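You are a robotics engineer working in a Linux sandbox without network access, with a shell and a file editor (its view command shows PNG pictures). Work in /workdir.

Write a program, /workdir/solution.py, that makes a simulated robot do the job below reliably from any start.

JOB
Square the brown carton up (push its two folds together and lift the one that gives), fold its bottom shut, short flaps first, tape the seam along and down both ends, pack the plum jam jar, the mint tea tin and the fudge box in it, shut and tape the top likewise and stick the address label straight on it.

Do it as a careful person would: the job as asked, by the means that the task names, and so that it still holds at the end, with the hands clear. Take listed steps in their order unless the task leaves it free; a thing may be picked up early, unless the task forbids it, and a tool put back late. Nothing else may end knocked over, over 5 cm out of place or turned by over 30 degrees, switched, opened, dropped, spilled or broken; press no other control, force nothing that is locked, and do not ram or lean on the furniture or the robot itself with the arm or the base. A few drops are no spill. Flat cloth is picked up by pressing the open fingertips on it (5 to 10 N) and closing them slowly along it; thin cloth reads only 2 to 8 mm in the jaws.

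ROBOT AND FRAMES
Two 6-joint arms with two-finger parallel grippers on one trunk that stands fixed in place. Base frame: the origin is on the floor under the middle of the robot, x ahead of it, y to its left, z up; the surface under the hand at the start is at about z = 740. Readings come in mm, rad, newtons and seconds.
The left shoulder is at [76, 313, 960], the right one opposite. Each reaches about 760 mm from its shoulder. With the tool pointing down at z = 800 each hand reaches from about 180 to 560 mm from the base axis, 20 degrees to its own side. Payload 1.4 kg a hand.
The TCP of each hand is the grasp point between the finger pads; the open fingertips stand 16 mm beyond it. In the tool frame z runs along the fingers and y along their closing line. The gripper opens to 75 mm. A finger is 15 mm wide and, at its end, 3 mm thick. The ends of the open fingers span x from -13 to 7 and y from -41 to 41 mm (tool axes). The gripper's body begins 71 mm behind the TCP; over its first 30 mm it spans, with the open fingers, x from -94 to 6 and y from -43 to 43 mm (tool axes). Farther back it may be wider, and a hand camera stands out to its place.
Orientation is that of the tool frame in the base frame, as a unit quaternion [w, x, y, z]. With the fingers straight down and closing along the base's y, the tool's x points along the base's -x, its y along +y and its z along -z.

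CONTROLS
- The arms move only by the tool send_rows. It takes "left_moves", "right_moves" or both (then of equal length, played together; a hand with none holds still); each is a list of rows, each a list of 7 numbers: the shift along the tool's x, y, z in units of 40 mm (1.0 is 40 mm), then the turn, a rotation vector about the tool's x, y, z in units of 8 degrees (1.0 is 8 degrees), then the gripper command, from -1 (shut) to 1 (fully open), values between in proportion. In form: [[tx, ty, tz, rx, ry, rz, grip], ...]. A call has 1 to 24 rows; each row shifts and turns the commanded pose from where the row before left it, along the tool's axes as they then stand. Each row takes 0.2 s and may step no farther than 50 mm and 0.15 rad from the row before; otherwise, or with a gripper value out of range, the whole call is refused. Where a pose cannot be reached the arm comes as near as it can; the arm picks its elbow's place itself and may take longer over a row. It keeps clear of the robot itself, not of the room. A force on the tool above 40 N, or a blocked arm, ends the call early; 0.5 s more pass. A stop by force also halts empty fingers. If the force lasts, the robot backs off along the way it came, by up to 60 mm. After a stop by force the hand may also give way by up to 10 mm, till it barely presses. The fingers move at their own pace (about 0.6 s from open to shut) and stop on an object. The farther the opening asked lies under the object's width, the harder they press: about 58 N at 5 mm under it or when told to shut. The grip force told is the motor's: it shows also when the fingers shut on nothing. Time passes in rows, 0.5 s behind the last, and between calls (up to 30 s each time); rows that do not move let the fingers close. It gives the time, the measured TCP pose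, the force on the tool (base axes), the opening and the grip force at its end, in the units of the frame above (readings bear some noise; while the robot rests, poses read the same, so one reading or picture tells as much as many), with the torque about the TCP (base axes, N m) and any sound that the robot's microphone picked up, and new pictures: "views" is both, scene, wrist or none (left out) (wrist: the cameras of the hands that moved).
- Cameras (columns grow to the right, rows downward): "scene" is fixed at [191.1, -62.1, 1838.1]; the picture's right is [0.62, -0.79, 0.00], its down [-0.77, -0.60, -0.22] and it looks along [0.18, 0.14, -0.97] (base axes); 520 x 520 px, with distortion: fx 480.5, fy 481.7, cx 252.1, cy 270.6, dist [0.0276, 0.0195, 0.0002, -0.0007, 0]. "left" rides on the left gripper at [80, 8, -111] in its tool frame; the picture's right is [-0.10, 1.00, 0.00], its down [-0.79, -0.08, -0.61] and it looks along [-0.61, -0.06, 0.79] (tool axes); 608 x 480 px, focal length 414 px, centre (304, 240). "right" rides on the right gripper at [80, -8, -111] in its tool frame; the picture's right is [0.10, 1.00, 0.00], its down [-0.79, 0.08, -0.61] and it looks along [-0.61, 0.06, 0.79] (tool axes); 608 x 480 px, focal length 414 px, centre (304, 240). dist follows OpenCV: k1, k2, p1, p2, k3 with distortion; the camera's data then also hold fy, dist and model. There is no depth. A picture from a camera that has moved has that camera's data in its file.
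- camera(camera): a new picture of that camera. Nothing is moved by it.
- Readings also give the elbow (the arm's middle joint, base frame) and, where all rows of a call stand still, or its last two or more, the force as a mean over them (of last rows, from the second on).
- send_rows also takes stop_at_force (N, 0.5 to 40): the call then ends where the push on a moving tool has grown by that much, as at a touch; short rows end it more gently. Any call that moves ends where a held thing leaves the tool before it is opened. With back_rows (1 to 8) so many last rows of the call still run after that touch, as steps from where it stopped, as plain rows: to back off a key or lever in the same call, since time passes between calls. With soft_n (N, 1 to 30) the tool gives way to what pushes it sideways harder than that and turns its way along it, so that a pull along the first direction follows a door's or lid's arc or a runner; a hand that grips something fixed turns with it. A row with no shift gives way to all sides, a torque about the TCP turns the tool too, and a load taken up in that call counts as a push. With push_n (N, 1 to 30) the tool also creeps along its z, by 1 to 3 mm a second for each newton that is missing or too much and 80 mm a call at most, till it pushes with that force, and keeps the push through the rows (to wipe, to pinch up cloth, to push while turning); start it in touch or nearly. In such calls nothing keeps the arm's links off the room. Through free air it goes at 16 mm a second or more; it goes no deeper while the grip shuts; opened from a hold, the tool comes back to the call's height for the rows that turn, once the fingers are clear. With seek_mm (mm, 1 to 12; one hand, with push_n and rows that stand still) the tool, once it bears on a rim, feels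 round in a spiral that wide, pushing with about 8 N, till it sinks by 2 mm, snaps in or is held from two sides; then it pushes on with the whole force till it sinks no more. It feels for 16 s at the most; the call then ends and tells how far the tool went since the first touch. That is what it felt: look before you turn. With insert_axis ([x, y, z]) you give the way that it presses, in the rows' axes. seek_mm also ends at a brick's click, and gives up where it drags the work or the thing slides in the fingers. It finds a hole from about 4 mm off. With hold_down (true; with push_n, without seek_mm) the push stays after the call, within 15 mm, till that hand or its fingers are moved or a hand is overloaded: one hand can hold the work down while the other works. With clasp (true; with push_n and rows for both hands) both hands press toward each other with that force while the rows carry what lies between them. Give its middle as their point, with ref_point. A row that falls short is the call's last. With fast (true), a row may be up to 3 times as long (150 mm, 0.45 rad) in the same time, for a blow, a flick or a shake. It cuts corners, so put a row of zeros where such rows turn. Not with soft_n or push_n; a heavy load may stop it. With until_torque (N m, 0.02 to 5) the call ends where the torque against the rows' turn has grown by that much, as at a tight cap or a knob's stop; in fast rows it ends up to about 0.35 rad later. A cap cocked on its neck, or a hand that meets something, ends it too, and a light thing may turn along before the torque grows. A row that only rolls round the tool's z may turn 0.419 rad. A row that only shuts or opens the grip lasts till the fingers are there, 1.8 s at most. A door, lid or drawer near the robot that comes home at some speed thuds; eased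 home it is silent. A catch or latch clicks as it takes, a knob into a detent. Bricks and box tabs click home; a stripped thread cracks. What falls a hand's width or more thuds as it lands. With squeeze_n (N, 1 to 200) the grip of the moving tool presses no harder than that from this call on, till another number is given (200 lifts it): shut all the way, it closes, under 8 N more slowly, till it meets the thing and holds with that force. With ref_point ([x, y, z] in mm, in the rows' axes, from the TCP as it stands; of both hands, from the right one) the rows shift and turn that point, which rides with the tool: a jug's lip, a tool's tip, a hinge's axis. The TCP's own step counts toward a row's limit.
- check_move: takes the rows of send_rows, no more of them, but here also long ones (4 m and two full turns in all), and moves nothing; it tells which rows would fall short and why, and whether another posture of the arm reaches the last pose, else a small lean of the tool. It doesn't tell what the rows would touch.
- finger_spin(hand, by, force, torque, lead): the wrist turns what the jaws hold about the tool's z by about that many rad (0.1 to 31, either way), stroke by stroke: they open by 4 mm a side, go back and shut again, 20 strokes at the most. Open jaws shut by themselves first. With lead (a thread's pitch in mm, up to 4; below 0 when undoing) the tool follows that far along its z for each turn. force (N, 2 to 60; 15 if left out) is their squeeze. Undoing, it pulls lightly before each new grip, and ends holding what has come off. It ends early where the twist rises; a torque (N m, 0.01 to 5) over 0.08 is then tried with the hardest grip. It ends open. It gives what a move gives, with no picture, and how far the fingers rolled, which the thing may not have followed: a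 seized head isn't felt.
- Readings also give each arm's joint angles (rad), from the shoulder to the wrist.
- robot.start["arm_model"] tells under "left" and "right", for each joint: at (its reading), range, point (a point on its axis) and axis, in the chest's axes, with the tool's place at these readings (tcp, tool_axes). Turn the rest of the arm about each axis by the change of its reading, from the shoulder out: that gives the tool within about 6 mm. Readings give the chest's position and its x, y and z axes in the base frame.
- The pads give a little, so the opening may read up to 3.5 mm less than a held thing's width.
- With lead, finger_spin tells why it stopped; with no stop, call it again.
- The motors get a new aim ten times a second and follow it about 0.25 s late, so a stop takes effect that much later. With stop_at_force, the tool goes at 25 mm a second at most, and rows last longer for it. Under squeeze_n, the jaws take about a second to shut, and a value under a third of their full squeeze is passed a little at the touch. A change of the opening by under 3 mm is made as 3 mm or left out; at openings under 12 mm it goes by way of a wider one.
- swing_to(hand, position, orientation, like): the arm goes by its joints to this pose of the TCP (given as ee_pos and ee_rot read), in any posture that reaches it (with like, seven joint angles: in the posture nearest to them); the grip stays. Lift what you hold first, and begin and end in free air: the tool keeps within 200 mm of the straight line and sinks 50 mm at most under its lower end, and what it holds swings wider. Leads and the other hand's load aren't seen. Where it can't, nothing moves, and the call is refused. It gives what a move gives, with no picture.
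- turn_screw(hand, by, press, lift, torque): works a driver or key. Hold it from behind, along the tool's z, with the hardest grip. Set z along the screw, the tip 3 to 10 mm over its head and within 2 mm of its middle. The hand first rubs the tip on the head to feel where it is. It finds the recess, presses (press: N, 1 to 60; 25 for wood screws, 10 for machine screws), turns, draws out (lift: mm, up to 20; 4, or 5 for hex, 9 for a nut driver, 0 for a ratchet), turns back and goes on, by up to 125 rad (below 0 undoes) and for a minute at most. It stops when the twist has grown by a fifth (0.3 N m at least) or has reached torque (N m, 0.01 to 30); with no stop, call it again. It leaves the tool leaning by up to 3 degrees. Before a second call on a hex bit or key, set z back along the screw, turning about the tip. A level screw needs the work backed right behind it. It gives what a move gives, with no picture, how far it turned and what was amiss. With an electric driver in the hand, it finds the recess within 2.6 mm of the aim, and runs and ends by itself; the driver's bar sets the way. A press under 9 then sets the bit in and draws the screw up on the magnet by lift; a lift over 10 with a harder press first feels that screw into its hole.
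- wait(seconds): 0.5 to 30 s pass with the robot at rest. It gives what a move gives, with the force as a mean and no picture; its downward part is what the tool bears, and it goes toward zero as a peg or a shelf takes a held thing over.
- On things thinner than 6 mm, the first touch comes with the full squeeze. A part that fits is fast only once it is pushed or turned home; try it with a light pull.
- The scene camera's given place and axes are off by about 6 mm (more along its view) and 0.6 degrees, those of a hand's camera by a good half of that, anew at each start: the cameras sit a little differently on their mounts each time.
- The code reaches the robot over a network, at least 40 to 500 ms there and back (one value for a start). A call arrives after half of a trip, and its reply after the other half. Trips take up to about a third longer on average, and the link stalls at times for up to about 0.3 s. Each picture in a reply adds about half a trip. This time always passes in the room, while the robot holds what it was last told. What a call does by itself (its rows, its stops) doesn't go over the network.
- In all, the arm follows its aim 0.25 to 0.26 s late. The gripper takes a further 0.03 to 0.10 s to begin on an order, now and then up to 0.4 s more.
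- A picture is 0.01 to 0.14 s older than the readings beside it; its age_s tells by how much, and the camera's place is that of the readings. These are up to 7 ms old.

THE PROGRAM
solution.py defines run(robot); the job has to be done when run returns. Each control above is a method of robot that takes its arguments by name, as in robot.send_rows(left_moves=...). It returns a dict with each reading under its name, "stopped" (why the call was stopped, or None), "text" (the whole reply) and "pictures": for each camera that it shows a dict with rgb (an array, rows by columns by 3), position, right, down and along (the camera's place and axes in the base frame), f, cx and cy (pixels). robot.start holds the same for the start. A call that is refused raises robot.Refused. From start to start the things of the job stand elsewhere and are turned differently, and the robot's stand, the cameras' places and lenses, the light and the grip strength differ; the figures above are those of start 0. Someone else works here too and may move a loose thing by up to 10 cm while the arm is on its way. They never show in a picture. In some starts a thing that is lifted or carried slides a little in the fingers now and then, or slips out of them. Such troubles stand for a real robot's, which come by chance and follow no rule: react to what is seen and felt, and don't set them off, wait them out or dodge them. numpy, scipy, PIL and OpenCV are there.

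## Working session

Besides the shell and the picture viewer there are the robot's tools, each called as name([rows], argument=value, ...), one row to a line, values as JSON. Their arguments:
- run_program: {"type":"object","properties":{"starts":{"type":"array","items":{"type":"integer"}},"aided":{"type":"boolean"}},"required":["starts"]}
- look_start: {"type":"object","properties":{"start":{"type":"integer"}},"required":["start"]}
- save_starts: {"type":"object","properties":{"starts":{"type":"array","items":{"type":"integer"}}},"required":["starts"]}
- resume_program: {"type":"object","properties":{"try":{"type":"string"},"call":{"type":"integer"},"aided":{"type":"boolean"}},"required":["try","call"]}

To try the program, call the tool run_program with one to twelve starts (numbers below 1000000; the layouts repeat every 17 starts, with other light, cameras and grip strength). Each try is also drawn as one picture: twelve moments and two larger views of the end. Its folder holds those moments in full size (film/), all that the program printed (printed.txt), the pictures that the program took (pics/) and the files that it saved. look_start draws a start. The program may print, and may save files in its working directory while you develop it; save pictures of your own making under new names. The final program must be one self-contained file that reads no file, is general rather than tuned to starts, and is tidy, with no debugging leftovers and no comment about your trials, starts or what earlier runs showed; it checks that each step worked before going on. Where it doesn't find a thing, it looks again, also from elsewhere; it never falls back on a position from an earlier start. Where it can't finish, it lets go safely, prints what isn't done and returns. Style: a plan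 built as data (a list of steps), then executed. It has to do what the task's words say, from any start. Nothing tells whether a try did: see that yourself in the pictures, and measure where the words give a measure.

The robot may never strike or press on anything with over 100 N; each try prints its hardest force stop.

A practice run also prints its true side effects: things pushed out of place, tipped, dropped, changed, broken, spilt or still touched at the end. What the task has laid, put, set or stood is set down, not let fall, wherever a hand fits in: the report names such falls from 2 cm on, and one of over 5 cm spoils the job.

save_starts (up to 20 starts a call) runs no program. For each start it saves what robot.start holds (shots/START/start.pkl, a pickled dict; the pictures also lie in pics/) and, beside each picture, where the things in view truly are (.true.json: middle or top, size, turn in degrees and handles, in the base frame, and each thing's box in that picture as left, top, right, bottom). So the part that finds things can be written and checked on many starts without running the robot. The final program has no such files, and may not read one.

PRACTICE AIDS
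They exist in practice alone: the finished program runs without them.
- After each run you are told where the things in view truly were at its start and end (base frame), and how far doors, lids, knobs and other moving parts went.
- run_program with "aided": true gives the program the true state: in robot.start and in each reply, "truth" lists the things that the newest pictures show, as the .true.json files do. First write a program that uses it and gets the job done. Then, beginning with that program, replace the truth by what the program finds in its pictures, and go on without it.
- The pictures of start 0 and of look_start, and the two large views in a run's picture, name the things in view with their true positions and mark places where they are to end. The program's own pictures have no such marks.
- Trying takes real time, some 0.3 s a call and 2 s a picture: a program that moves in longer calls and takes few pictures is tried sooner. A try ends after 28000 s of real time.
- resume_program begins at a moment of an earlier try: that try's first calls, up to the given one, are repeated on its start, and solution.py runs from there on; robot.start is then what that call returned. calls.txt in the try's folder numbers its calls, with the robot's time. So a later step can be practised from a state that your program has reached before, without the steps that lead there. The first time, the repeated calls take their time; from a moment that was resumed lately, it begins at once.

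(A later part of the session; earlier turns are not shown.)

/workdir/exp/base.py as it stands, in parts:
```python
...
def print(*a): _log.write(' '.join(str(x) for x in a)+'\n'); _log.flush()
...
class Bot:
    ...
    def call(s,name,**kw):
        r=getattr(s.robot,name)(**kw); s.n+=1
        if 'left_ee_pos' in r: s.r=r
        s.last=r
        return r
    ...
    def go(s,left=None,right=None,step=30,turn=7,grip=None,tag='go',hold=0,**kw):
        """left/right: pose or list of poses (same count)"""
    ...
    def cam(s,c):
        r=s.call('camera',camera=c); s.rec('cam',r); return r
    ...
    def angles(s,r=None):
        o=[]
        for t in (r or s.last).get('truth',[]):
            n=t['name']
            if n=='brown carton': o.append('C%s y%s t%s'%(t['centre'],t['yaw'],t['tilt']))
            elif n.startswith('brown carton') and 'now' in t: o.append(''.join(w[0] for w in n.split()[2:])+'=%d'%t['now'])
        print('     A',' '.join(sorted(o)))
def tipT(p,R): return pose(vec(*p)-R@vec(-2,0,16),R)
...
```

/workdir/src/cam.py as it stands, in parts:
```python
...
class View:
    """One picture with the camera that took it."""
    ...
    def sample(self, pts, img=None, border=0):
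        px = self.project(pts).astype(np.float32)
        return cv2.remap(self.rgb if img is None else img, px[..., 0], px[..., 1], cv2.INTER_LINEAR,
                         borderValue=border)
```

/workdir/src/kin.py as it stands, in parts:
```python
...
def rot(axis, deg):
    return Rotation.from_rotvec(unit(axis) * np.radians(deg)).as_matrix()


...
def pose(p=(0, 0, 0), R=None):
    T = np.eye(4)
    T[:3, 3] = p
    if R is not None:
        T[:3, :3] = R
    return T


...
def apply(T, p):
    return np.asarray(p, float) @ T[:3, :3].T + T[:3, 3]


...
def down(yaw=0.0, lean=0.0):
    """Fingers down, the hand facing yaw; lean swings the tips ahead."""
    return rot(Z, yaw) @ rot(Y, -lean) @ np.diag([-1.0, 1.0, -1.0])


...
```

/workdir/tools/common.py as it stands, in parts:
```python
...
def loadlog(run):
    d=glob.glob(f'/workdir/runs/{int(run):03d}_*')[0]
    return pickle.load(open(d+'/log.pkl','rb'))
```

```bash
cd /workdir; cat exp/base.py; cat exp/e5.py; cat tools/b tools/common.py tools/mont.py tools/crop.py
```

```text
import pickle, os
np.set_printoptions(precision=1,suppress=True,linewidth=170)
_log=open('out.txt','w')
def print(*a): _log.write(' '.join(str(x) for x in a)+'\n'); _log.flush()
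def meas(r,h):
    w=r[h+'_ee_rot']
    return pose(r[h+'_ee_pos'],Rotation.from_quat([*w[1:],w[0]]).as_matrix())
class Bot:
    def __init__(s,robot,resume=None):
        s.robot=robot; s.r=robot.start; s.log=[]; s.n=0
        s.cmd={h:meas(s.r,h) for h in HANDS}; s.grip={h:1.0 for h in HANDS}
        if resume:
            L=pickle.load(open(f'/workdir/runs/{resume[0]}/log.pkl','rb'))
            s.log=[e for e in L if e['n']<=resume[1]]
            e=s.log[-1]; s.cmd=dict(e['cmd']); s.grip=dict(e['grip']); s.n=resume[1]
    def at(s,h): return meas(s.r,h)
    def call(s,name,**kw):
        r=getattr(s.robot,name)(**kw); s.n+=1
        if 'left_ee_pos' in r: s.r=r
        s.last=r
        return r
    def rec(s,tag,r):
        s.log.append(dict(n=s.n,tag=tag,cmd=dict(s.cmd),grip=dict(s.grip),r=dict(r)))
    def save(s): pickle.dump(s.log,open('log.pkl','wb'))
    def show(s,tag,hs):
        r=s.r
        for h in hs:
            M=meas(r,h)
            print(s.n,tag,h[0],'t%.0f'%r['time_s'],'p',M[:3,3],'e',M[:3,3]-s.cmd[h][:3,3],np.degrees(rotvec(M[:3,:3]@s.cmd[h][:3,:3].T)),'F',np.array(r[h+'_contact_force']),'w',r[h+'_grip_width'],(r['stopped'] or '')[:70], r.get('sound',''))
    def go(s,left=None,right=None,step=30,turn=7,grip=None,tag='go',hold=0,**kw):
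        """left/right: pose or list of poses (same count)"""
        P={h:([p] if isinstance(p,np.ndarray) else list(p)) for h,p in (('left',left),('right',right)) if p is not None}
        if grip is not None:
            for h in P: s.grip[h]=grip[h] if isinstance(grip,dict) else grip
        cur=dict(s.cmd); seq={h:[] for h in P}
        for k in range(len(next(iter(P.values())))):
            n=max(1,*[int(np.ceil(max(gap(cur[h],P[h][k])[0]/step,gap(cur[h],P[h][k])[1]/turn)-1e-6)) for h in P])
            for h in P:
                seq[h]+=[blend(cur[h],P[h][k],i/n) for i in range(1,n+1)]; cur[h]=P[h][k]
        for h in P:
            seq[h]+=[seq[h][-1]]*hold
            m=min(margin(h,T) for T in seq[h])
            if m<0.01: print('  !! margin',h,round(m,3),ik(h,seq[h][-1]))
            else:
                for n,b in OBST.items():
                    c=min(b.distance(body(h,T,37.5*(1+s.grip[h]))).min() for T in seq[h])
                    if c<3: print('  !! hits',h,n,round(c))
        N=len(seq[h]); views=kw.pop('views',None)
        for a in range(0,N,24):
            rows={}
            for h in P:
                A=s.cmd[h]; rows[h+'_moves']=[]
                for T in seq[h][a:a+24]:
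                    D=inv(A)@T; A=T
                    rows[h+'_moves'].append([float(x) for x in (*(D[:3,3]/40),*(np.degrees(rotvec(D[:3,:3]))/8),s.grip[h])])
                s.cmd[h]=A
            if views and a+24>=N: kw['views']=views
            r=s.call('send_rows',**rows,**kw)
            s.show(tag,P)
            if r['stopped']:
                for h in P: s.cmd[h]=s.at(h)
            s.rec(tag,r)
            if r['stopped']: break
        return r
    def swing(s,h,T):
        q=Rotation.from_matrix(T[:3,:3]).as_quat(); j=ik(h,T)
        r=s.call('swing_to',hand=h,position=[float(x) for x in T[:3,3]],orientation=[float(x) for x in (q[3],*q[:3])],like=[float(x) for x in (*j[:2],0,*j[2:])])
        s.cmd[h]=T; s.show('swing',[h]); s.rec('swing',r); return r
    def cam(s,c):
        r=s.call('camera',camera=c); s.rec('cam',r); return r
    def setgrip(s,h,g,**kw):
        return s.go(**{h:s.cmd[h]},grip=g,tag='grip',**kw)
    def truth(s,pat='',r=None):
        for t in (r or s.last).get('truth',[]):
            if any(p in t['name'] for p in pat.split('|')): print('   T',t['name'],{k:v for k,v in t.items() if k in('centre','now','yaw','tilt','size','top')})
    def angles(s,r=None):
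        o=[]
        for t in (r or s.last).get('truth',[]):
            n=t['name']
            if n=='brown carton': o.append('C%s y%s t%s'%(t['centre'],t['yaw'],t['tilt']))
            elif n.startswith('brown carton') and 'now' in t: o.append(''.join(w[0] for w in n.split()[2:])+'=%d'%t['now'])
        print('     A',' '.join(sorted(o)))
def tipT(p,R): return pose(vec(*p)-R@vec(-2,0,16),R)
def aim(target,dist,yaw,lean,up=14):
    R=down(yaw,lean)
    a=np.radians(37.5-up)
    d=R@vec(-np.sin(a),0,np.cos(a))
    return pose(target-d*dist-R@vec(80,0,-111),R)
def run(robot):
    global B
    B=Bot(robot,RESUME)
    try: main(B)
    finally: B.save()
RESUME=None
OBST={'chest':CHEST}
import json
def obstacles(start):
    for c in ('scene','left','right'):
        for t in json.load(open(f'/workdir/shots/{start}/pics/000_{c}.true.json'))['things']:
            if 'size' in t and 'centre' in t and 'brown' not in t['name']:
                OBST[t['name']]=Box(pose(t['centre'],rot(Z,t['yaw'])),t['size'])
RESUME=('008_start10',6)
F=pose((449,54,0),rot(Z,-3))   # front wall centre; y along the wall
RL=rot(X,-35)@down(0,30); RR=rot(X,12)@down(10,38)
yA=112; yB=-263
def P(h,y,z,f,R):
    T=F@tipT((0,y,z),R); return loaded(h,T,F[:3,:3]@vec(*f),apply(T,TIP))
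def wall(B):
    for t in B.last['truth']:
        if t['name'] in('brown carton left wall','brown carton right wall'): return t['now']
    return 0
def main(B):
    zl,zr=733,752
    for f in (8,12,16,20,24,28,32):
        B.go(left=P('left',yA,zl,(0,-f,-2),RL),right=P('right',yB+7,zr+4,(0,f,0),RR),step=4,views='wrist',hold=2)
        B.angles()
        if wall(B)>5: break
#!/bin/bash
cd /workdir; tools/build.sh src/kin.py src/cam.py src/body.py exp/base.py "$@"
import sys,pickle,json,glob,os
for f in ('kin','cam'): exec(open(f'/workdir/src/{f}.py').read())
np.set_printoptions(precision=1,suppress=True,linewidth=170)
def meas(r,h):
    w=r[h+'_ee_rot']
    return pose(r[h+'_ee_pos'],Rotation.from_quat([*w[1:],w[0]]).as_matrix())
def joints(r,h): return np.array(r[h+'_joint angles'])[[0,1,3,4,5,6]]
def loadlog(run):
    d=glob.glob(f'/workdir/runs/{int(run):03d}_*')[0]
    return pickle.load(open(d+'/log.pkl','rb'))
#!/usr/bin/env python3
# mont.py out cols scale files...
import sys,cv2,numpy as np,os
out,cols,sc=sys.argv[1],int(sys.argv[2]),float(sys.argv[3])
ims=[]
for f in sys.argv[4:]:
    im=cv2.imread(f)
    if 'left' in f or 'right' in f: im=im[::-1,::-1].copy()
    im=cv2.resize(im,None,fx=sc,fy=sc,interpolation=cv2.INTER_AREA if sc<1 else cv2.INTER_CUBIC)
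    cv2.putText(im,os.path.basename(f)[:-4],(4,14),0,0.5,(0,255,255),1,cv2.LINE_AA)
    ims.append(im)
H=max(i.shape[0] for i in ims);W=max(i.shape[1] for i in ims)
rows=(len(ims)+cols-1)//cols
M=np.zeros((rows*H,cols*W,3),np.uint8)
for k,im in enumerate(ims):
    r,c=divmod(k,cols);M[r*H:r*H+im.shape[0],c*W:c*W+im.shape[1]]=im
cv2.imwrite(out,M)
#!/usr/bin/env python3
# crop.py out cols scale file:x0,y0,w,h ...   (coordinates in the 180-turned picture for hand cameras)
import sys,cv2,numpy as np,os
out,cols,sc=sys.argv[1],int(sys.argv[2]),float(sys.argv[3])
ims=[]
for a in sys.argv[4:]:
    f,b=a.split(':');x,y,w,h=map(int,b.split(','))
    im=cv2.imread(f)
    if 'left' in f or 'right' in f: im=im[::-1,::-1].copy()
    im=cv2.resize(im[y:y+h,x:x+w],None,fx=sc,fy=sc,interpolation=cv2.INTER_CUBIC)
    cv2.putText(im,os.path.basename(f)[:-4]+' '+b,(4,14),0,0.5,(0,255,255),1,cv2.LINE_AA)
    ims.append(im)
H=max(i.shape[0] for i in ims);W=max(i.shape[1] for i in ims)
rows=(len(ims)+cols-1)//cols
M=np.zeros((rows*H,cols*W,3),np.uint8)
for k,im in enumerate(ims):
    r,c=divmod(k,cols);M[r*H:r*H+im.shape[0],c*W:c*W+im.shape[1]]=im
cv2.imwrite(out,M)
```

```bash
cd /workdir; cat runs/010_start10/out.txt | tail -12; cat runs/010_start10/calls.txt | tail -5; python3 - <<'E'
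exec(open('tools/common.py').read())
L=loadlog(10)
print(L[-1]['r']['text'])
E
cat exp/e4.py; cat runs/009_start10/out.txt
```

```text
10 go l t22 p [443.6 169.4 744.8] e [ 41.7  65.9 -23. ] [14.  -5.4 12. ] F [-1.6 17.4  3.8] w 0.0  
10 go r t22 p [ 423.4 -199.5  766.7] e [  7.5 -86.6 -38.7] [-17.3   2.1 -15.2] F [ -0.1 -17.   -1.8] w 0.0  
     A C[449.0, 54.0, 742.0] y-93.0 t0 bbf=0 btf=0 bw=178 fbf=0 lbf=0 ltf=0 lw=2 rbf=0 rw=2
11 go l t25 p [443.1 168.6 745.1] e [ 50.4  77.4 -30.2] [16.8 -6.3 14.5] F [ 1.2 21.6  2.8] w 0.0  
11 go r t25 p [ 423.7 -198.2  767.3] e [  13.3 -101.9  -47.4] [-20.4   2.1 -18.6] F [ -1.  -21.1  -0.9] w 0.0  
     A C[449.0, 54.0, 742.0] y-93.0 t0 bbf=0 btf=0 bw=177 fbf=0 lbf=0 ltf=0 lw=2 rbf=0 rw=2
12 go l t27 p [442.9 167.6 745.3] e [ 59.8  87.9 -37.8] [19.5 -7.4 17.1] F [-0.7 25.5  3.1] w 0.0  
12 go r t27 p [ 424.3 -196.8  767.9] e [  20.6 -116.3  -56.3] [-23.5   2.  -22. ] F [ -1.6 -24.2  -1.2] w 0.0  
     A C[449.0, 54.0, 742.0] y-93.0 t0 bbf=0 btf=0 bw=177 fbf=0 lbf=0 ltf=0 lw=2 rbf=0 rw=2
13 go l t29 p [445.9 172.4 743.4] e [ 72.9 103.2 -47.7] [24.4 -9.4 21. ] F [-0.7  1.4  2.6] w 0.0 stopped in row 7 (right hand): the arm was blocked; the commanded pose 
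13 go r t29 p [ 420.1 -205.1  763.5] e [  24.3 -139.3  -70.5] [-30.4   2.  -26.3] F [-4.2 -1.2  4.3] w 0.0 stopped in row 7 (right hand): the arm was blocked; the commanded pose 
     A C[449.0, 54.0, 742.0] y-93.0 t0 bbf=0 btf=0 bw=178 fbf=0 lbf=0 ltf=0 lw=2 rbf=0 rw=2
9 20.4 s send_rows
10 22.5 s send_rows
11 24.6 s send_rows
12 26.7 s send_rows
13 28.8 s send_rows
time_s: 28.8
left_ee_pos: [445.9, 172.4, 743.4]
left_ee_rot: [0.246, -0.047, 0.925, -0.287]
left_contact_force: [-0.7, 1.4, 2.6]
left_mean force: [4.68, 30.71, 0.32]
left_moment: [0.04, 0.07, 0.07]
left_grip_width: 0.0
left_grip_force: 40.8
left_joint angles: [0.096, 0.682, 0.0, 2.225, -0.403, 1.094, 0.358]
left_elbow: [246.0, 282.0, 1165.0]
right_ee_pos: [420.1, -205.1, 763.5]
right_ee_rot: [0.332, -0.035, 0.937, 0.099]
right_contact_force: [-4.2, -1.2, 4.3]
right_mean force: [-4.14, -26.14, 1.1]
right_moment: [-0.1, 0.02, 0.0]
right_grip_width: 0.0
right_grip_force: 40.9
right_joint angles: [0.202, 0.449, 0.0, 2.456, -0.466, 1.492, 0.159]
right_elbow: [192.1, -273.1, 1198.1]
left joints allow a turn about the tool's z of: [2.443, -1.745]
right joints allow a turn about the tool's z of: [1.92, -2.269]
chest position: [-0.2, 0.1, 960.0]
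chest axes: [[1.0, 0.0, 0.0003], [0.0, 1.0, 0.0], [-0.0003, 0.0, 1.0]]
stops so far: 1
stopped in row 7 (right hand): the arm was blocked; the commanded pose is now the measured one
F=pose((449,54,0),rot(Z,-3))   # front wall centre; y along the wall
RL=rot(X,-35)@down(0,30); RR=rot(X,12)@down(10,38)
yA=112; yB=-263
L=lambda y,z:F@tipT((0,y,z),RL)
R=lambda y,z:F@tipT((0,y,z),RR)
def main(B):
    obstacles(10)
    B.go(left=L(yA+15,830),right=R(yB-12,830),grip=-1)
    B.go(left=L(yA+15,765),right=R(yB-12,765))
    B.go(left=L(yA+15,725),step=4,stop_at_force=5)
    B.go(right=R(yB-12,725),step=4,stop_at_force=5)
    zl=apply(B.at('left'),vec(-2,0,16))[2];zr=apply(B.at('right'),vec(-2,0,16))[2]
    print('touch',zl,zr)
    B.go(left=L(yA+15,zl+1),right=R(yB-12,zr+1))
    B.go(left=L(yA-10,zl+1),right=R(yB+14,zr+1),step=4,views='both',hold=2)
    B.angles()
    for phi in (10,25,45,70,90,105):
        a=np.radians(phi)
        B.go(right=R(yB+14+150*(1-np.cos(a)),zr+2+150*np.sin(a)*(1-0.1*phi/90)),step=8,views='scene',hold=2)
        B.show('',['left']);B.angles()
    P=B.cmd['right']
    for d in (20,40,70,100):
        B.go(right=shifted(P,vec(0,-d,0)),step=8,views='scene',hold=2);B.angles()
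    B.call('wait',seconds=10);B.cam('scene');B.angles()
7 go l t15 p [445.7 172.  743.2] e [ 1.5 23.2  1.7] [1.  0.7 2.7] F [-4.6 12.3  8.9] w 0.0  
7 go r t15 p [ 423.2 -203.7  762.6] e [ -2.1 -20.3   1.9] [-2.6  0.1 -2.2] F [-8.9 -8.1 12.7] w 0.0  
     A C[449.0, 54.0, 742.0] y-93.0 t0 bbf=0 btf=0 bw=178 fbf=0 lbf=0 ltf=0 lw=2 rbf=0 rw=2
8 go r t17 p [ 423.6 -203.4  763.6] e [ -1.8 -21.6  -7.1] [-3.3  0.5 -2.5] F [-2.  -5.3  0.1] w 0.0  
     A C[449.0, 54.0, 742.0] y-93.0 t0 bbf=0 btf=0 bw=178 fbf=0 lbf=0 ltf=0 lw=2 rbf=0 rw=2
9 go r t18 p [ 418.2 -203.2  766.5] e [ -7.3 -23.  -12.2] [-3.9  1.7 -2.6] F [-0.2 -4.9 -2.7] w 0.0  
     A C[448.0, 53.0, 743.0] y-94.0 t0 bbf=0 btf=0 bw=178 fbf=0 lbf=0 ltf=0 lw=2 rbf=0 rw=2
10 go r t20 p [ 416.7 -202.5  772.8] e [ -8.8 -23.9 -13.9] [-4.1  2.  -2.8] F [-0.1 -4.4 -2.6] w 0.0  
     A C[447.0, 54.0, 744.0] y-94.0 t1 bbf=0 btf=0 bw=178 fbf=0 lbf=0 ltf=0 lw=2 rbf=0 rw=2
11 go r t22 p [ 416.8 -202.2  781.3] e [ -8.8 -25.2 -13.4] [-4.3  1.9 -2.7] F [ 0.  -5.3 -2.8] w 0.0  
     A C[447.0, 54.0, 747.0] y-94.0 t3 bbf=0 btf=0 bw=178 fbf=0 lbf=0 ltf=0 lw=2 rbf=0 rw=2
12 go r t24 p [ 421.1 -199.2  814.6] e [ -4.6 -22.9 -11.7] [-4.   1.3 -2.7] F [-1.  -4.6 -2.6] w 0.0  
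     A C[448.0, 54.0, 757.0] y-93.0 t8 bbf=0 btf=0 bw=178 fbf=0 lbf=0 ltf=0 lw=2 rbf=0 rw=2
13 go r t26 p [ 423.9 -188.6  851.2] e [ -3.3 -42.1 -14.3] [-7.9  1.4 -5. ] F [ 0.1 -9.9  0. ] w 0.0  
     A C[449.0, 57.0, 767.0] y-93.0 t13 bbf=0 btf=0 bw=178 fbf=0 ftf=0 lbf=0 ltf=0 lw=2 rbf=0 rw=2
14 go r t29 p [ 434.5 -172.4  886. ] e [  4.4 -80.6  -8.7] [-14.9  -0.2  -9.5] F [ -1.5 -16.3   4.2] w 0.0  
     A C[453.0, 60.0, 778.0] y-91.0 t19 bbf=0 btf=0 bw=178 fbf=0 ftf=0 lbf=0 ltf=0 lw=2 rbf=0 rw=2
15 go r t31 p [ 450.8 -159.2  906.5] e [  18.  -118.6    6.8] [-21.2  -3.5 -13.7] F [ -1.5 -24.1   8.2] w 0.0  
     A C[458.0, 63.0, 784.0] y-88.0 t23 bbf=0 btf=0 bw=177 fbf=0 ftf=0 lbf=0 ltf=0 lw=2 rbf=0 rw=2
16 go r t33 p [441.2 -26.1 895.1] e [  6.4 -24.3   2.4] [-4.3 -1.9 -3.1] F [-1.7 -4.8  0.4] w 0.0  
     A C[458.0, 42.0, 744.0] y-88.0 t1 bbf=0 btf=0 bw=72 fbf=1 ftf=0 lbf=0 ltf=0 lw=107 rbf=0 rtf=0 rw=107
17 go r t35 p [440.5 -42.3 892.4] e [  5.7 -10.5  -0.3] [-1.9 -0.6 -2.1] F [ 3.   0.4 -0.2] w 0.0  
     A C[458.0, 41.0, 742.0] y-87.0 t0 bbf=0 btf=0 bw=78 fbf=1 ftf=0 lbf=0 ltf=0 lw=101 rbf=0 rtf=0 rw=101
18 go r t37 p [432.4 -75.1 889.2] e [-2.4 -3.3 -3.5] [-0.9  0.6 -0.7] F [2.2 2.3 0.4] w 0.0  
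     A C[452.0, 36.0, 742.0] y-89.0 t0 bbf=0 btf=0 bw=89 fbf=1 lbf=0 ltf=0 lw=90 rbf=0 rtf=0 rw=90
19 go r t39 p [ 433.1 -104.6  888.7] e [-1.7 -2.8 -4. ] [-0.8  0.9 -0.6] F [ 4.2  1.9 -0.2] w 0.0  
     A C[452.0, 35.0, 742.0] y-89.0 t0 bbf=0 btf=0 bw=100 fbf=1 ftf=0 lbf=0 ltf=0 lw=79 rbf=0 rtf=0 rw=79
     A C[452.0, 35.0, 742.0] y-90.0 t0 bbf=0 btf=0 bw=100 fbf=1 ftf=0 lbf=0 ltf=0 lw=79 rbf=0 rtf=0 rw=79
```

View /workdir/start0/pics/000_scene.png

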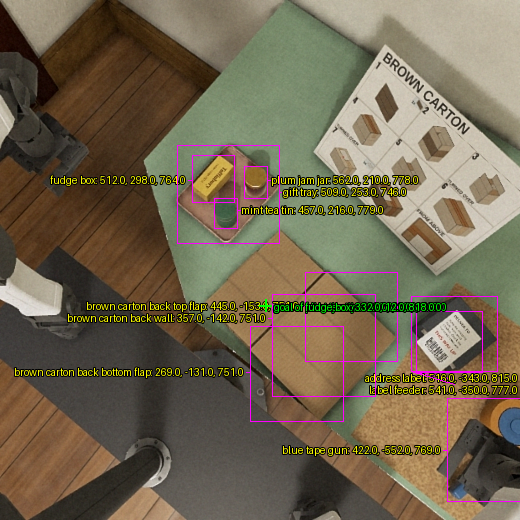

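```bash
cd /workdir; cat tools/ortho.py; ls runs/004_start4/pics runs/003_start16/pics | grep png | tr '\n' ' '; cat exp/e2.py | head -40; python3 - <<'E'
import json
for t in json.load(open('/workdir/shots/10/pics/000_scene.true.json'))['things']: print(t)
E
```

```text
import sys,pickle
exec(open('src/kin.py').read());exec(open('src/cam.py').read())
ims=[]
S=4
xs=np.arange(1000,-300,-S);ys=np.arange(750,-950,-S)
G=np.stack([*np.meshgrid(xs,ys,indexing='ij'),np.full((len(xs),len(ys)),740.)],-1)
px=lambda x,y:(int((750-y)/S),int((1000-x)/S))
for s in range(17):
    d=pickle.load(open(f'shots/{s}/start.pkl','rb'))
    im=View(d['pictures']['scene']).sample(G)[...,::-1].copy()
    for y in (300,-300):
        cv2.circle(im,px(60,y),4,(0,0,255),-1);cv2.circle(im,px(60,y),int(520/S),(0,0,255),1)
    for x in range(0,1000,200):
        for y in range(-800,800,200): cv2.circle(im,px(x,y),1,(255,255,255),-1)
    cv2.putText(im,str(s),(10,30),0,1,(0,255,255),2)
    ims.append(im)
ims+=[0*ims[0]]*3
cv2.imwrite('pics/m.png',np.vstack([np.hstack(ims[i*4:i*4+4]) for i in range(5)]))
000_left.png 000_right.png 000_scene.png 023_right.png 024_right.png 026_right.png 027_right.png 028_right.png 030_right.png 031_right.png 033_right.png 034_right.png 036_right.png 037_right.png 038_right.png 040_right.png 041_scene.png 000_left.png 000_right.png 000_scene.png 001_right.png 002_right.png 004_right.png 005_right.png 008_right.png 009_right.png 010_right.png 012_right.png 013_right.png 014_right.png 014_scene.png 015_right.png 015_scene.png 016_left.png 016_scene.png 017_right.png 017_scene.png 018_left.png def main(B):
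    h='right'
    g=vec(351,-447,769)
    def look(t,d,yaw,lean,up=20):
        T=aim(t,d,yaw,lean,up); print(margin(h,T))
        if margin(h,T)>0.02: B.go(right=T,views='wrist',hold=2)
    tip=g+vec(115,0,0)
    look(g,330,0,-10,22)
    look(tip,250,0,-20,22)
    look(tip,230,-20,-10,22)
    look(tip,250,-90,-10,22)
    look(g,330,-90,-10,22)
    look(g,280,-100,15,22)
    look(tip,250,-100,20,22)
    look(tip,280,0,-10,22)
    look(tip,250,70,-15,22)
    look(tip,250,90,10,22)
    look(g,300,90,10,22)
    look(g,330,0,-10,22)
    # pick up
    H=vec(257,-461,769)
    B.go(right=pose(H+vec(0,0,100),down(5,0)),views='wrist')
    B.go(right=pose(H+vec(0,0,0),down(5,0)),views='wrist',step=15)
    B.setgrip(h,-1,views='wrist')
    B.go(right=pose(H+vec(0,0,200),down(5,0)),views='both',step=15)
    B.truth('gun')
    B.go(right=pose((330,-100,950),down(70,0)),views='both')
    B.truth('gun')
    B.go(left=aim(vec(380,20,940),330,-70,25,25),views='both')
    B.go(right=pose((330,-100,950),rot(vec(.34,.94,0),0)@down(70,20)),views='both')
    B.cam('left')
{'name': 'brown carton', 'centre': [449.0, 54.0, 742.0], 'size': [220.0, 101.0, 4.0], 'yaw': -93.0, 'tilt': 0, 'foot_top_z': [740.0, 743.0]}
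{'name': 'plum jam jar', 'centre': [568.0, 406.0, 778.0], 'size': [54.0, 54.0, 68.0], 'yaw': -66.0, 'tilt': 0, 'foot_top_z': [744.0, 812.0], 'box': [50, 281, 88, 314]}
{'name': 'brown carton inside', 'top': [404.0, 57.0, 818.0], 'size': [208.0, 138.0], 'yaw': -93.0}
{'name': 'mint tea tin', 'centre': [611.0, 310.0, 779.0], 'size': [51.0, 51.0, 70.0], 'yaw': -66.0, 'tilt': 0, 'foot_top_z': [744.0, 814.0], 'box': [94, 248, 128, 281]}
{'name': 'fudge box', 'centre': [513.0, 320.0, 764.0], 'size': [100.0, 45.0, 40.0], 'yaw': -64.0, 'tilt': 0, 'foot_top_z': [744.0, 784.0], 'box': [89, 287, 147, 340]}
{'name': 'address label', 'centre': [485.0, -311.0, 815.0], 'size': [76.0, 114.0, 0.0], 'yaw': -96.0, 'tilt': 0, 'foot_top_z': [814.0, 816.0], 'box': [401, 209, 453, 269]}
{'name': 'brown carton back bottom flap', 'centre': [352.0, -91.0, 751.0], 'handles': [[321.0, -125.0, 751.0]], 'moves': 'turns', 'axis': [-0.05, -1.0, 0.0], 'pivot': [391.0, -93.0, 751.0], 'now': 0.0, 'shut_open': [90.0, 0.0], 'box': [281, 322, 346, 367]}
{'name': 'brown carton back wall', 'centre': [441.0, -95.0, 751.0], 'moves': 'turns', 'axis': [-1.0, 0.05, 0.0], 'pivot': [435.0, -205.0, 749.0], 'now': 178.0, 'shut_open': [90.0, 0.0], 'box': [268, 260, 379, 331]}
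{'name': 'brown carton front bottom flap', 'centre': [360.0, 59.0, 742.0], 'handles': [[332.0, 96.0, 742.0]], 'moves': 'turns', 'axis': [0.05, 1.0, 0.0], 'pivot': [398.0, 57.0, 742.0], 'now': 0.0, 'shut_open': [90.0, 0.0], 'box': [216, 331, 320, 385]}
{'name': 'brown carton left bottom flap', 'centre': [366.0, 94.0, 748.0], 'handles': [[335.0, 72.0, 749.0]], 'moves': 'turns', 'axis': [-0.05, -1.0, 0.03], 'pivot': [404.0, 92.0, 748.0], 'now': 0.0, 'shut_open': [90.0, 0.0], 'box': [207, 329, 286, 382]}
{'name': 'brown carton left wall', 'centre': [451.0, 89.0, 748.0], 'moves': 'turns', 'axis': [-1.0, 0.05, 0.0], 'pivot': [447.0, 15.0, 749.0], 'now': 2.0, 'shut_open': [90.0, 0.0], 'box': [197, 284, 279, 345]}
{'name': 'brown carton back top flap', 'centre': [530.0, -100.0, 751.0], 'handles': [[560.0, -102.0, 751.0]], 'moves': 'turns', 'axis': [0.05, 1.0, 0.0], 'pivot': [492.0, -98.0, 751.0], 'now': 0.0, 'shut_open': [90.0, 0.0], 'box': [261, 227, 369, 282]}
{'name': 'brown carton front top flap', 'centre': [538.0, 50.0, 742.0], 'handles': [[567.0, 48.0, 742.0]], 'moves': 'turns', 'axis': [-0.05, -1.0, 0.0], 'pivot': [500.0, 52.0, 742.0], 'now': 0.0, 'shut_open': [90.0, 0.0], 'box': [192, 249, 269, 284]}
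{'name': 'brown carton left top flap', 'centre': [536.0, 85.0, 748.0], 'handles': [[565.0, 83.0, 748.0]], 'moves': 'turns', 'axis': [0.05, 1.0, -0.03], 'pivot': [498.0, 87.0, 748.0], 'now': 0.0, 'shut_open': [90.0, 0.0], 'box': [192, 251, 267, 300]}
{'name': 'label feeder', 'centre': [511.0, -314.0, 777.0], 'size': [120.0, 118.0, 75.0], 'yaw': -96.0, 'tilt': 0, 'foot_top_z': [740.0, 815.0], 'box': [380, 196, 458, 265]}
```

```bash
cd /workdir; P=runs/004_start4/pics; tools/mont.py pics/m.png 3 0.66 $P/023_right.png $P/024_right.png $P/028_right.png $P/030_right.png $P/034_right.png $P/040_right.png; tail -12 runs/004_start4/out.txt
```

```text
[ WARN:0@0.007] global loadsave.cpp:275 findDecoder imread_('runs/004_start4/pics/023_right.png'): can't open/read file: check file path/integrity
Traceback (most recent call last):
  File "/workdir/tools/mont.py", line 8, in <module>
    if 'left' in f or 'right' in f: im=im[::-1,::-1].copy()
                                       ~~^^^^^^^^^^^
TypeError: 'NoneType' object is not subscriptable
tail: cannot open 'runs/004_start4/out.txt' for reading: No such file or directory
```

View /workdir/pics/m.png

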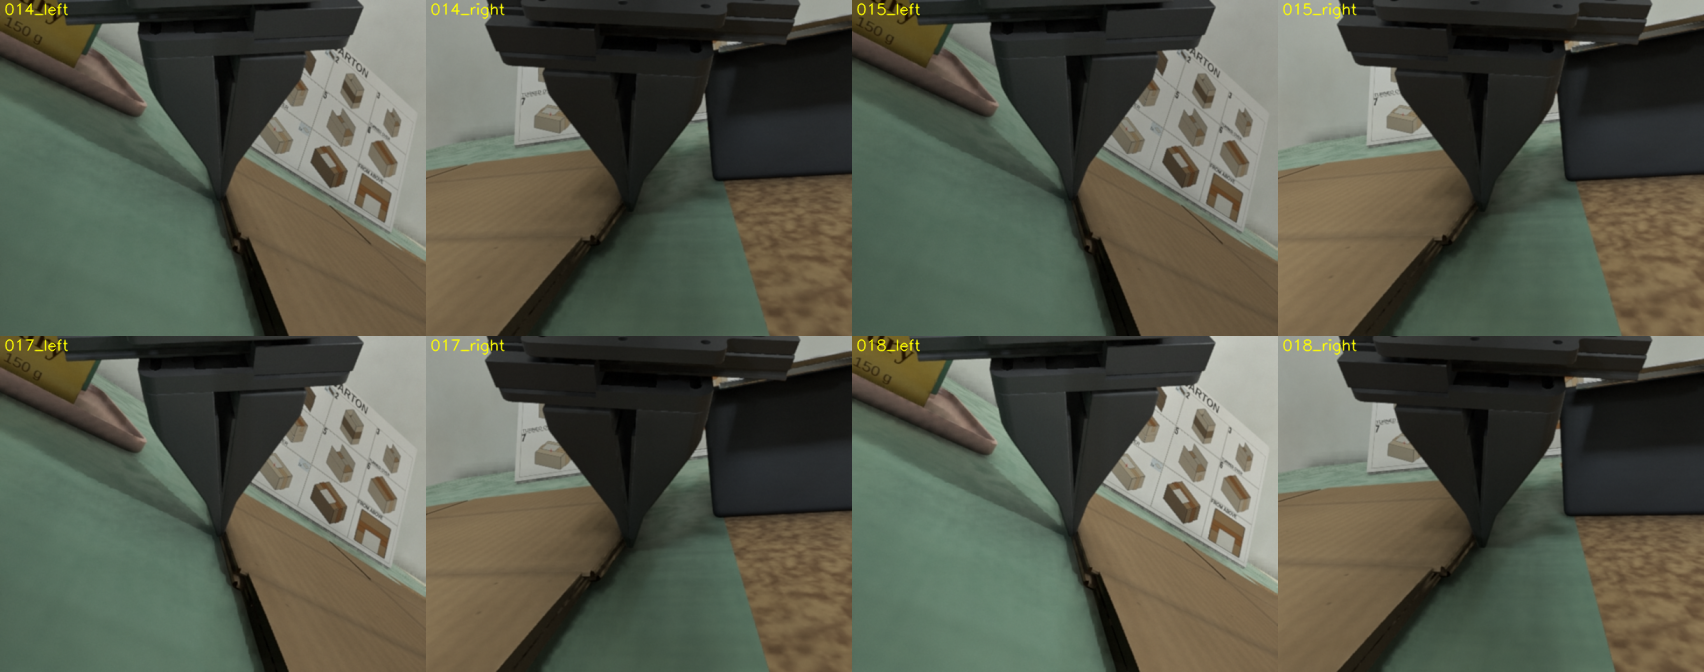

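```bash
cd /workdir; P=runs/004_start4/pics; tools/mont.py pics/m.png 3 0.75 $P/001_right.png $P/002_right.png $P/005_right.png $P/008_right.png $P/015_right.png $P/018_left.png; grep -a "T \|gun" runs/004_start4/printed.txt | head; grep -h -A8 '"blue tape gun' shots/4/pics/000_*.true.json | head -5; python3 -c "
import json,glob
for f in glob.glob('shots/4/pics/*.true.json'):
  for t in json.load(open(f))['things']:
    if 'gun' in t['name'] or 'tape' in t['name']: print(t)"
```

```text
   T blue tape gun {'centre': [338.0, -427.0, 949.0], 'size': [307.0, 125.0, 58.0], 'yaw': 5.0, 'tilt': 4}
   T blue tape gun {'centre': [344.0, -28.0, 936.0], 'size': [307.0, 125.0, 58.0], 'yaw': 70.0, 'tilt': 4}
{"time_s": 0.0, "things": [{"name": "brown carton", "centre": [400.0, 92.0, 742.0], "size": [220.0, 101.0, 4.0], "yaw": -92.0, "tilt": 0, "foot_top_z": [740.0, 743.0], "box": [0, 287, 48, 346]}, {"name": "plum jam jar", "centre": [444.0, 467.0, 778.0], "size": [54.0, 54.0, 68.0], "yaw": -49.0, "tilt": 0, "foot_top_z": [744.0, 812.0], "box": [244, 291, 295, 370]}, {"name": "brown carton inside", "top": [356.0, 94.0, 818.0], "size": [208.0, 138.0], "yaw": -92.0}, {"name": "mint tea tin", "centre": [513.0, 389.0, 779.0], "size": [51.0, 51.0, 70.0], "yaw": -49.0, "tilt": 0, "foot_top_z": [744.0, 814.0], "box": [203, 342, 239, 418]}, {"name": "fudge box", "centre": [416.0, 370.0, 764.0], "size": [100.0, 45.0, 40.0], "yaw": -47.0, "tilt": 0, "foot_top_z": [744.0, 784.0], "box": [205, 280, 218, 323]}, {"name": "address label", "centre": [465.0, -257.0, 815.0], "size": [76.0, 114.0, 0.0], "yaw": -78.0, "tilt": 0, "foot_top_z": [814.0, 816.0]}, {"name": "blue tape gun", "centre": [351.0, -447.0, 769.0], "size": [307.0, 125.0, 58.0], "yaw": -2.0, "tilt": 0, "foot_top_z": [740.0, 798.0],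 "handles": [[257.0, -461.0, 769.0]]}, {"name": "label feeder", "centre": [490.0, -251.0, 777.0], "size": [120.0, 118.0, 75.0], "yaw": -78.0, "tilt": 0, "foot_top_z": [740.0, 815.0]}, {"name": "brown carton right bottom flap", "centre": [308.0, -90.0, 744.0], "handles": [[280.0, -65.0, 744.0]], "moves": "turns", "axis": [0.04, 1.0, -0.03], "pivot": [346.0, -91.0, 744.0], "now": -0.0, "shut_open": [90.0, 0.0]}, {"name": "brown carton right wall", "centre": [393.0, -93.0, 744.0], "moves": "turns", "axis": [-1.0, 0.04, 0.0], "pivot": [396.0, -18.0, 743.0], "now": 2.0, "shut_open": [90.0, 0.0]}, {"name": "gift tray", "centre": [450.0, 400.0, 746.0], "size": [200.0, 170.0, 12.0], "yaw": -49.0, "tilt": 0, "foot_top_z": [740.0, 752.0], "box": [205, 235, 320, 380]}, {"name": "brown carton back bottom flap", "centre": [306.0, -54.0, 751.0], "handles": [[275.0, -89.0, 751.0]], "moves": "turns", "axis": [-0.04, -1.0, 0.0], "pivot": [344.0, -56.0, 751.0], "now": 0.0, "shut_open": [90.0, 0.0]}, {"name": "brown carton back wall", "centre": [395.0, -58.0, 751.0], "moves": "turns", "axis": [-1.0, 0.04, 0.0], "pivot": [390.0, -168.0, 749.0], "now": 178.0, "shut_open": [90.0, 0.0]}, {"name": "brown carton right top flap", "centre": [478.0, -96.0, 744.0], "handles": [[508.0, -97.0, 744.0]], "moves": "turns", "axis": [-0.04, -1.0, 0.03], "pivot": [440.0, -95.0, 744.0], "now": -0.0, "shut_open": [90.0, 0.0]}, {"name": "brown carton back top flap", "centre": [483.0, -61.0, 751.0], "handles": [[513.0, -62.0, 751.0]], "moves": "turns", "axis": [0.04, 1.0, 0.0], "pivot": [445.0, -60.0, 751.0], "now": 0.0, "shut_open": [90.0, 0.0]}]}
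--
{"time_s": 0.0, "things": [{"name": "brown carton", "centre": [400.0, 92.0, 742.0], "size": [220.0, 101.0, 4.0], "yaw": -92.0, "tilt": 0, "foot_top_z": [740.0, 743.0]}, {"name": "plum jam jar", "centre": [444.0, 467.0, 778.0], "size": [54.0, 54.0, 68.0], "yaw": -49.0, "tilt": 0, "foot_top_z": [744.0, 812.0]}, {"name": "brown carton inside", "top": [356.0, 94.0, 818.0], "size": [208.0, 138.0], "yaw": -92.0}, {"name": "mint tea tin", "centre": [513.0, 389.0, 779.0], "size": [51.0, 51.0, 70.0], "yaw": -49.0, "tilt": 0, "foot_top_z": [744.0, 814.0]}, {"name": "fudge box", "centre": [416.0, 370.0, 764.0], "size": [100.0, 45.0, 40.0], "yaw": -47.0, "tilt": 0, "foot_top_z": [744.0, 784.0]}, {"name": "address label", "centre": [465.0, -257.0, 815.0], "size": [76.0, 114.0, 0.0], "yaw": -78.0, "tilt": 0, "foot_top_z": [814.0, 816.0], "box": [384, 237, 482, 343]}, {"name": "blue tape gun", "centre": [351.0, -447.0, 769.0], "size": [307.0, 125.0, 58.0], "yaw": -2.0, "tilt": 0, "foot_top_z": [740.0, 798.0], "handles": [[257.0, -461.0, 769.0]], "box": [154, 0, 293, 254]}, {"name": "label feeder", "centre": [490.0, -251.0, 777.0], "size": [120.0, 118.0, 75.0], "yaw": -78.0, "tilt": 0, "foot_top_z": [740.0, 815.0], "box": [353, 221, 502, 361]}, {"name": "brown carton right bottom flap", "centre": [308.0, -90.0, 744.0], "handles": [[280.0, -65.0, 744.0]], "moves": "turns", "axis": [0.04, 1.0, -0.03], "pivot": [346.0, -91.0, 744.0], "now": -0.0, "shut_open": [90.0, 0.0], "box": [557, 48, 606, 140]}, {"name": "brown carton right wall", "centre": [393.0, -93.0, 744.0], "moves": "turns", "axis": [-1.0, 0.04, 0.0], "pivot": [396.0, -18.0, 743.0], "now": 2.0, "shut_open": [90.0, 0.0], "box": [507, 143, 554, 236]}, {"name": "gift tray", "centre": [450.0, 400.0, 746.0], "size": [200.0, 170.0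, 12.0], "yaw": -49.0, "tilt": 0, "foot_top_z": [740.0, 752.0]}, {"name": "brown carton back bottom flap", "centre": [306.0, -54.0, 751.0], "handles": [[275.0, -89.0, 751.0]], "moves": "turns", "axis": [-0.04, -1.0, 0.0], "pivot": [344.0, -56.0, 751.0], "now": 0.0, "shut_open": [90.0, 0.0], "box": [561, 46, 608, 149]}, {"name": "brown carton back wall", "centre": [395.0, -58.0, 751.0], "moves": "turns", "axis": [-1.0, 0.04, 0.0], "pivot": [390.0, -168.0, 749.0], "now": 178.0, "shut_open": [90.0, 0.0], "box": [506, 140, 608, 253]}, {"name": "brown carton right top flap", "centre": [478.0, -96.0, 744.0], "handles": [[508.0, -97.0, 744.0]], "moves": "turns", "axis": [-0.04, -1.0, 0.03], "pivot": [440.0, -95.0, 744.0], "now": -0.0, "shut_open": [90.0, 0.0], "box": [498, 241, 509, 261]}, {"name": "brown carton back top flap", "centre": [483.0, -61.0, 751.0], "handles": [[513.0, -62.0, 751.0]], "moves": "turns", "axis": [0.04, 1.0, 0.0], "pivot": [445.0, -60.0, 751.0], "now": 0.0, "shut_open": [90.0, 0.0], "box": [499, 242, 608, 313]}]}
--
{"time_s": 0.0, "things": [{"name": "brown carton", "centre": [400.0, 92.0, 742.0], "size": [220.0, 101.0, 4.0], "yaw": -92.0, "tilt": 0, "foot_top_z": [740.0, 743.0]}, {"name": "plum jam jar", "centre": [444.0, 467.0, 778.0], "size": [54.0, 54.0, 68.0], "yaw": -49.0, "tilt": 0, "foot_top_z": [744.0, 812.0], "box": [83, 138, 114, 175]}, {"name": "brown carton inside", "top": [356.0, 94.0, 818.0], "size": [208.0, 138.0], "yaw": -92.0}, {"name": "mint tea tin", "centre": [513.0, 389.0, 779.0], "size": [51.0, 51.0, 70.0], "yaw": -49.0, "tilt": 0, "foot_top_z": [744.0, 814.0], "box": [134, 136, 162, 173]}, {"name": "fudge box", "centre": [416.0, 370.0, 764.0], "size": [100.0, 45.0, 40.0], "yaw": -47.0, "tilt": 0, "foot_top_z": [744.0, 784.0], "box":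 [99, 179, 149, 209]}, {"name": "address label", "centre": [465.0, -257.0, 815.0], "size": [76.0, 114.0, 0.0], "yaw": -78.0, "tilt": 0, "foot_top_z": [814.0, 816.0], "box": [348, 318, 410, 388]}, {"name": "blue tape gun", "centre": [351.0, -447.0, 769.0], "size": [307.0, 125.0, 58.0], "yaw": -2.0, "tilt": 0, "foot_top_z": [740.0, 798.0], "handles": [[257.0, -461.0, 769.0]], "box": [375, 421, 503, 545]}, {"name": "label feeder", "centre": [490.0, -251.0, 777.0], "size": [120.0, 118.0, 75.0], "yaw": -78.0, "tilt": 0, "foot_top_z": [740.0, 815.0], "box": [342, 302, 425, 386]}, {"name": "brown carton right bottom flap", "centre": [308.0, -90.0, 744.0], "handles": [[280.0, -65.0, 744.0]], "moves": "turns", "axis": [0.04, 1.0, -0.03], "pivot": [346.0, -91.0, 744.0], "now": -0.0, "shut_open": [90.0, 0.0]}, {"name": "brown carton right wall", "centre": [393.0, -93.0, 744.0], "moves": "turns", "axis": [-1.0, 0.04, 0.0], "pivot": [396.0, -18.0, 743.0], "now": 2.0, "shut_open": [90.0, 0.0]}, {"name": "gift tray", "centre": [450.0, 400.0, 746.0], "size": [200.0, 170.0, 12.0], "yaw": -49.0, "tilt": 0, "foot_top_z": [740.0, 752.0], "box": [78, 144, 173, 216]}, {"name": "brown carton back bottom flap", "centre": [306.0, -54.0, 751.0], "handles": [[275.0, -89.0, 751.0]], "moves": "turns", "axis": [-0.04, -1.0, 0.0], "pivot": [344.0, -56.0, 751.0], "now": 0.0, "shut_open": [90.0, 0.0], "box": [191, 310, 297, 408]}, {"name": "brown carton back wall", "centre": [395.0, -58.0, 751.0], "moves": "turns", "axis": [-1.0, 0.04, 0.0], "pivot": [390.0, -168.0, 749.0], "now": 178.0, "shut_open": [90.0, 0.0], "box": [215, 274, 332, 381]}, {"name": "brown carton right top flap", "centre": [478.0, -96.0, 744.0], "handles": [[508.0, -97.0, 744.0]], "moves": "turns", "axis": [-0.04, -1.0, 0.03], "pivot":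 [440.0, -95.0, 744.0], "now": -0.0, "shut_open": [90.0, 0.0]}, {"name": "brown carton back top flap", "centre": [483.0, -61.0, 751.0], "handles": [[513.0, -62.0, 751.0]], "moves": "turns", "axis": [0.04, 1.0, 0.0], "pivot": [445.0, -60.0, 751.0], "now": 0.0, "shut_open": [90.0, 0.0], "box": [250, 250, 354, 341]}]}
{'name': 'blue tape gun', 'centre': [351.0, -447.0, 769.0], 'size': [307.0, 125.0, 58.0], 'yaw': -2.0, 'tilt': 0, 'foot_top_z': [740.0, 798.0], 'handles': [[257.0, -461.0, 769.0]], 'box': [375, 421, 503, 545]}
{'name': 'blue tape gun', 'centre': [351.0, -447.0, 769.0], 'size': [307.0, 125.0, 58.0], 'yaw': -2.0, 'tilt': 0, 'foot_top_z': [740.0, 798.0], 'handles': [[257.0, -461.0, 769.0]], 'box': [154, 0, 293, 254]}
{'name': 'blue tape gun', 'centre': [351.0, -447.0, 769.0], 'size': [307.0, 125.0, 58.0], 'yaw': -2.0, 'tilt': 0, 'foot_top_z': [740.0, 798.0], 'handles': [[257.0, -461.0, 769.0]]}
```

View /workdir/pics/m.png

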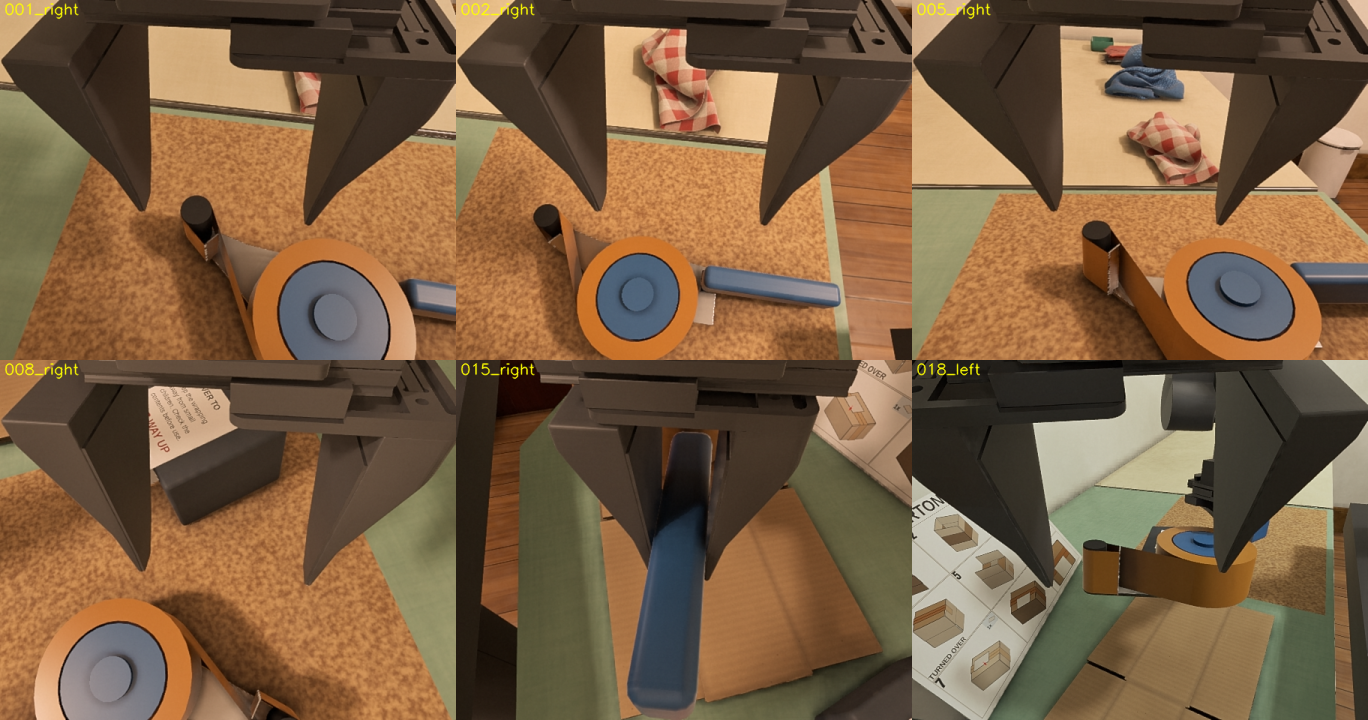

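```bash
cd /workdir; cat > /tmp/a.py <<'E'
exec(open('tools/common.py').read())
def lv(f):
    d=json.load(open(f+'.json')); d=d.get('camera',d); d['rgb']=cv2.imread(f+'.png')
    return View(d)
print(open('runs/004_start4/pics/002_right.json').read()[:400])
G=pose((351,-447,0),rot(Z,-2))
ims=[]
for n in ('002','005'):
    v=lv(f'runs/004_start4/pics/{n}_right')
    xs=np.arange(-180,190,0.4);ys=np.arange(90,-90,-0.4)
    yy,xx=np.meshgrid(ys,xs,indexing='ij')
    im=v.sample(apply(G,np.stack([xx,yy,0*xx+794],-1)))
    for x in range(-160,190,20):
        for y in range(-80,90,20): cv2.circle(im,(int((x+180)/.4),int((90-y)/.4)),2 if x%100 or y else 5,(255,255,255),-1)
    ims.append(im)
cv2.imwrite('pics/m.png',np.vstack(ims))
E
python3 /tmp/a.py
```

```text
{"position": [349.0, -413.9, 1093.3], "right": [0.9955, 0.0935, 0.0108], "down": [0.0779, -0.8833, 0.4624], "along": [0.0528, -0.4594, -0.8866], "f": 414.2, "cx": 304.0, "cy": 240.0, "age_s": 0.04}
```

View /workdir/pics/m.png

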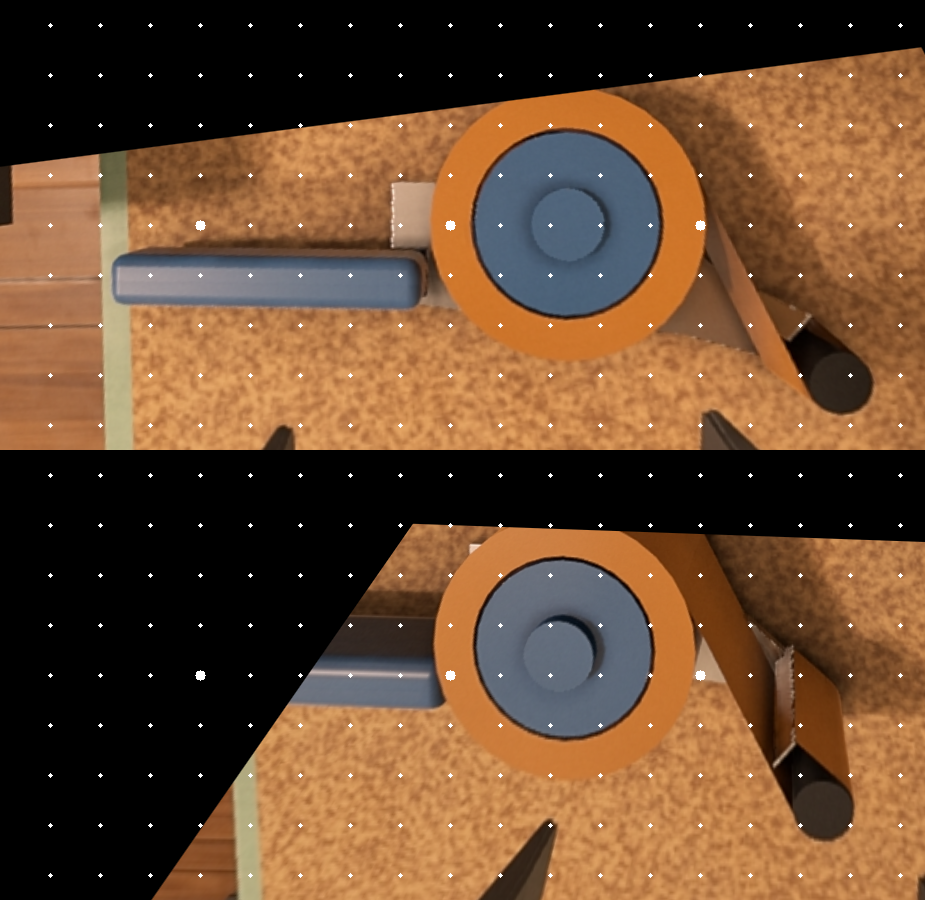

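```bash
cd /workdir; cat > exp/e6.py <<'E'
RESUME=('009_start10',16)
RR=rot(X,12)@down(10,38)
def main(B):
    yC=-68
    def R(phi,off=0,r=140):
        a=np.radians(phi)
        return tipT((450,yC-r*np.cos(a)-off*np.sin(a),750+r*np.sin(a)-off*np.cos(a)),RR)
    for phi in (100,115,130,145):
        B.go(right=[R(p,-18) for p in np.linspace(90,phi,4)],step=10,hold=2,views='scene');B.angles()
        B.go(right=[R(p,10) for p in np.linspace(phi,55,6)],step=15,hold=2,views='scene');B.angles()
        B.call('wait',seconds=5);B.cam('scene');B.angles()
        B.go(right=[R(p,10) for p in np.linspace(55,90,4)],step=15)
E
tools/b exp/e6.py
```

```text
built
```

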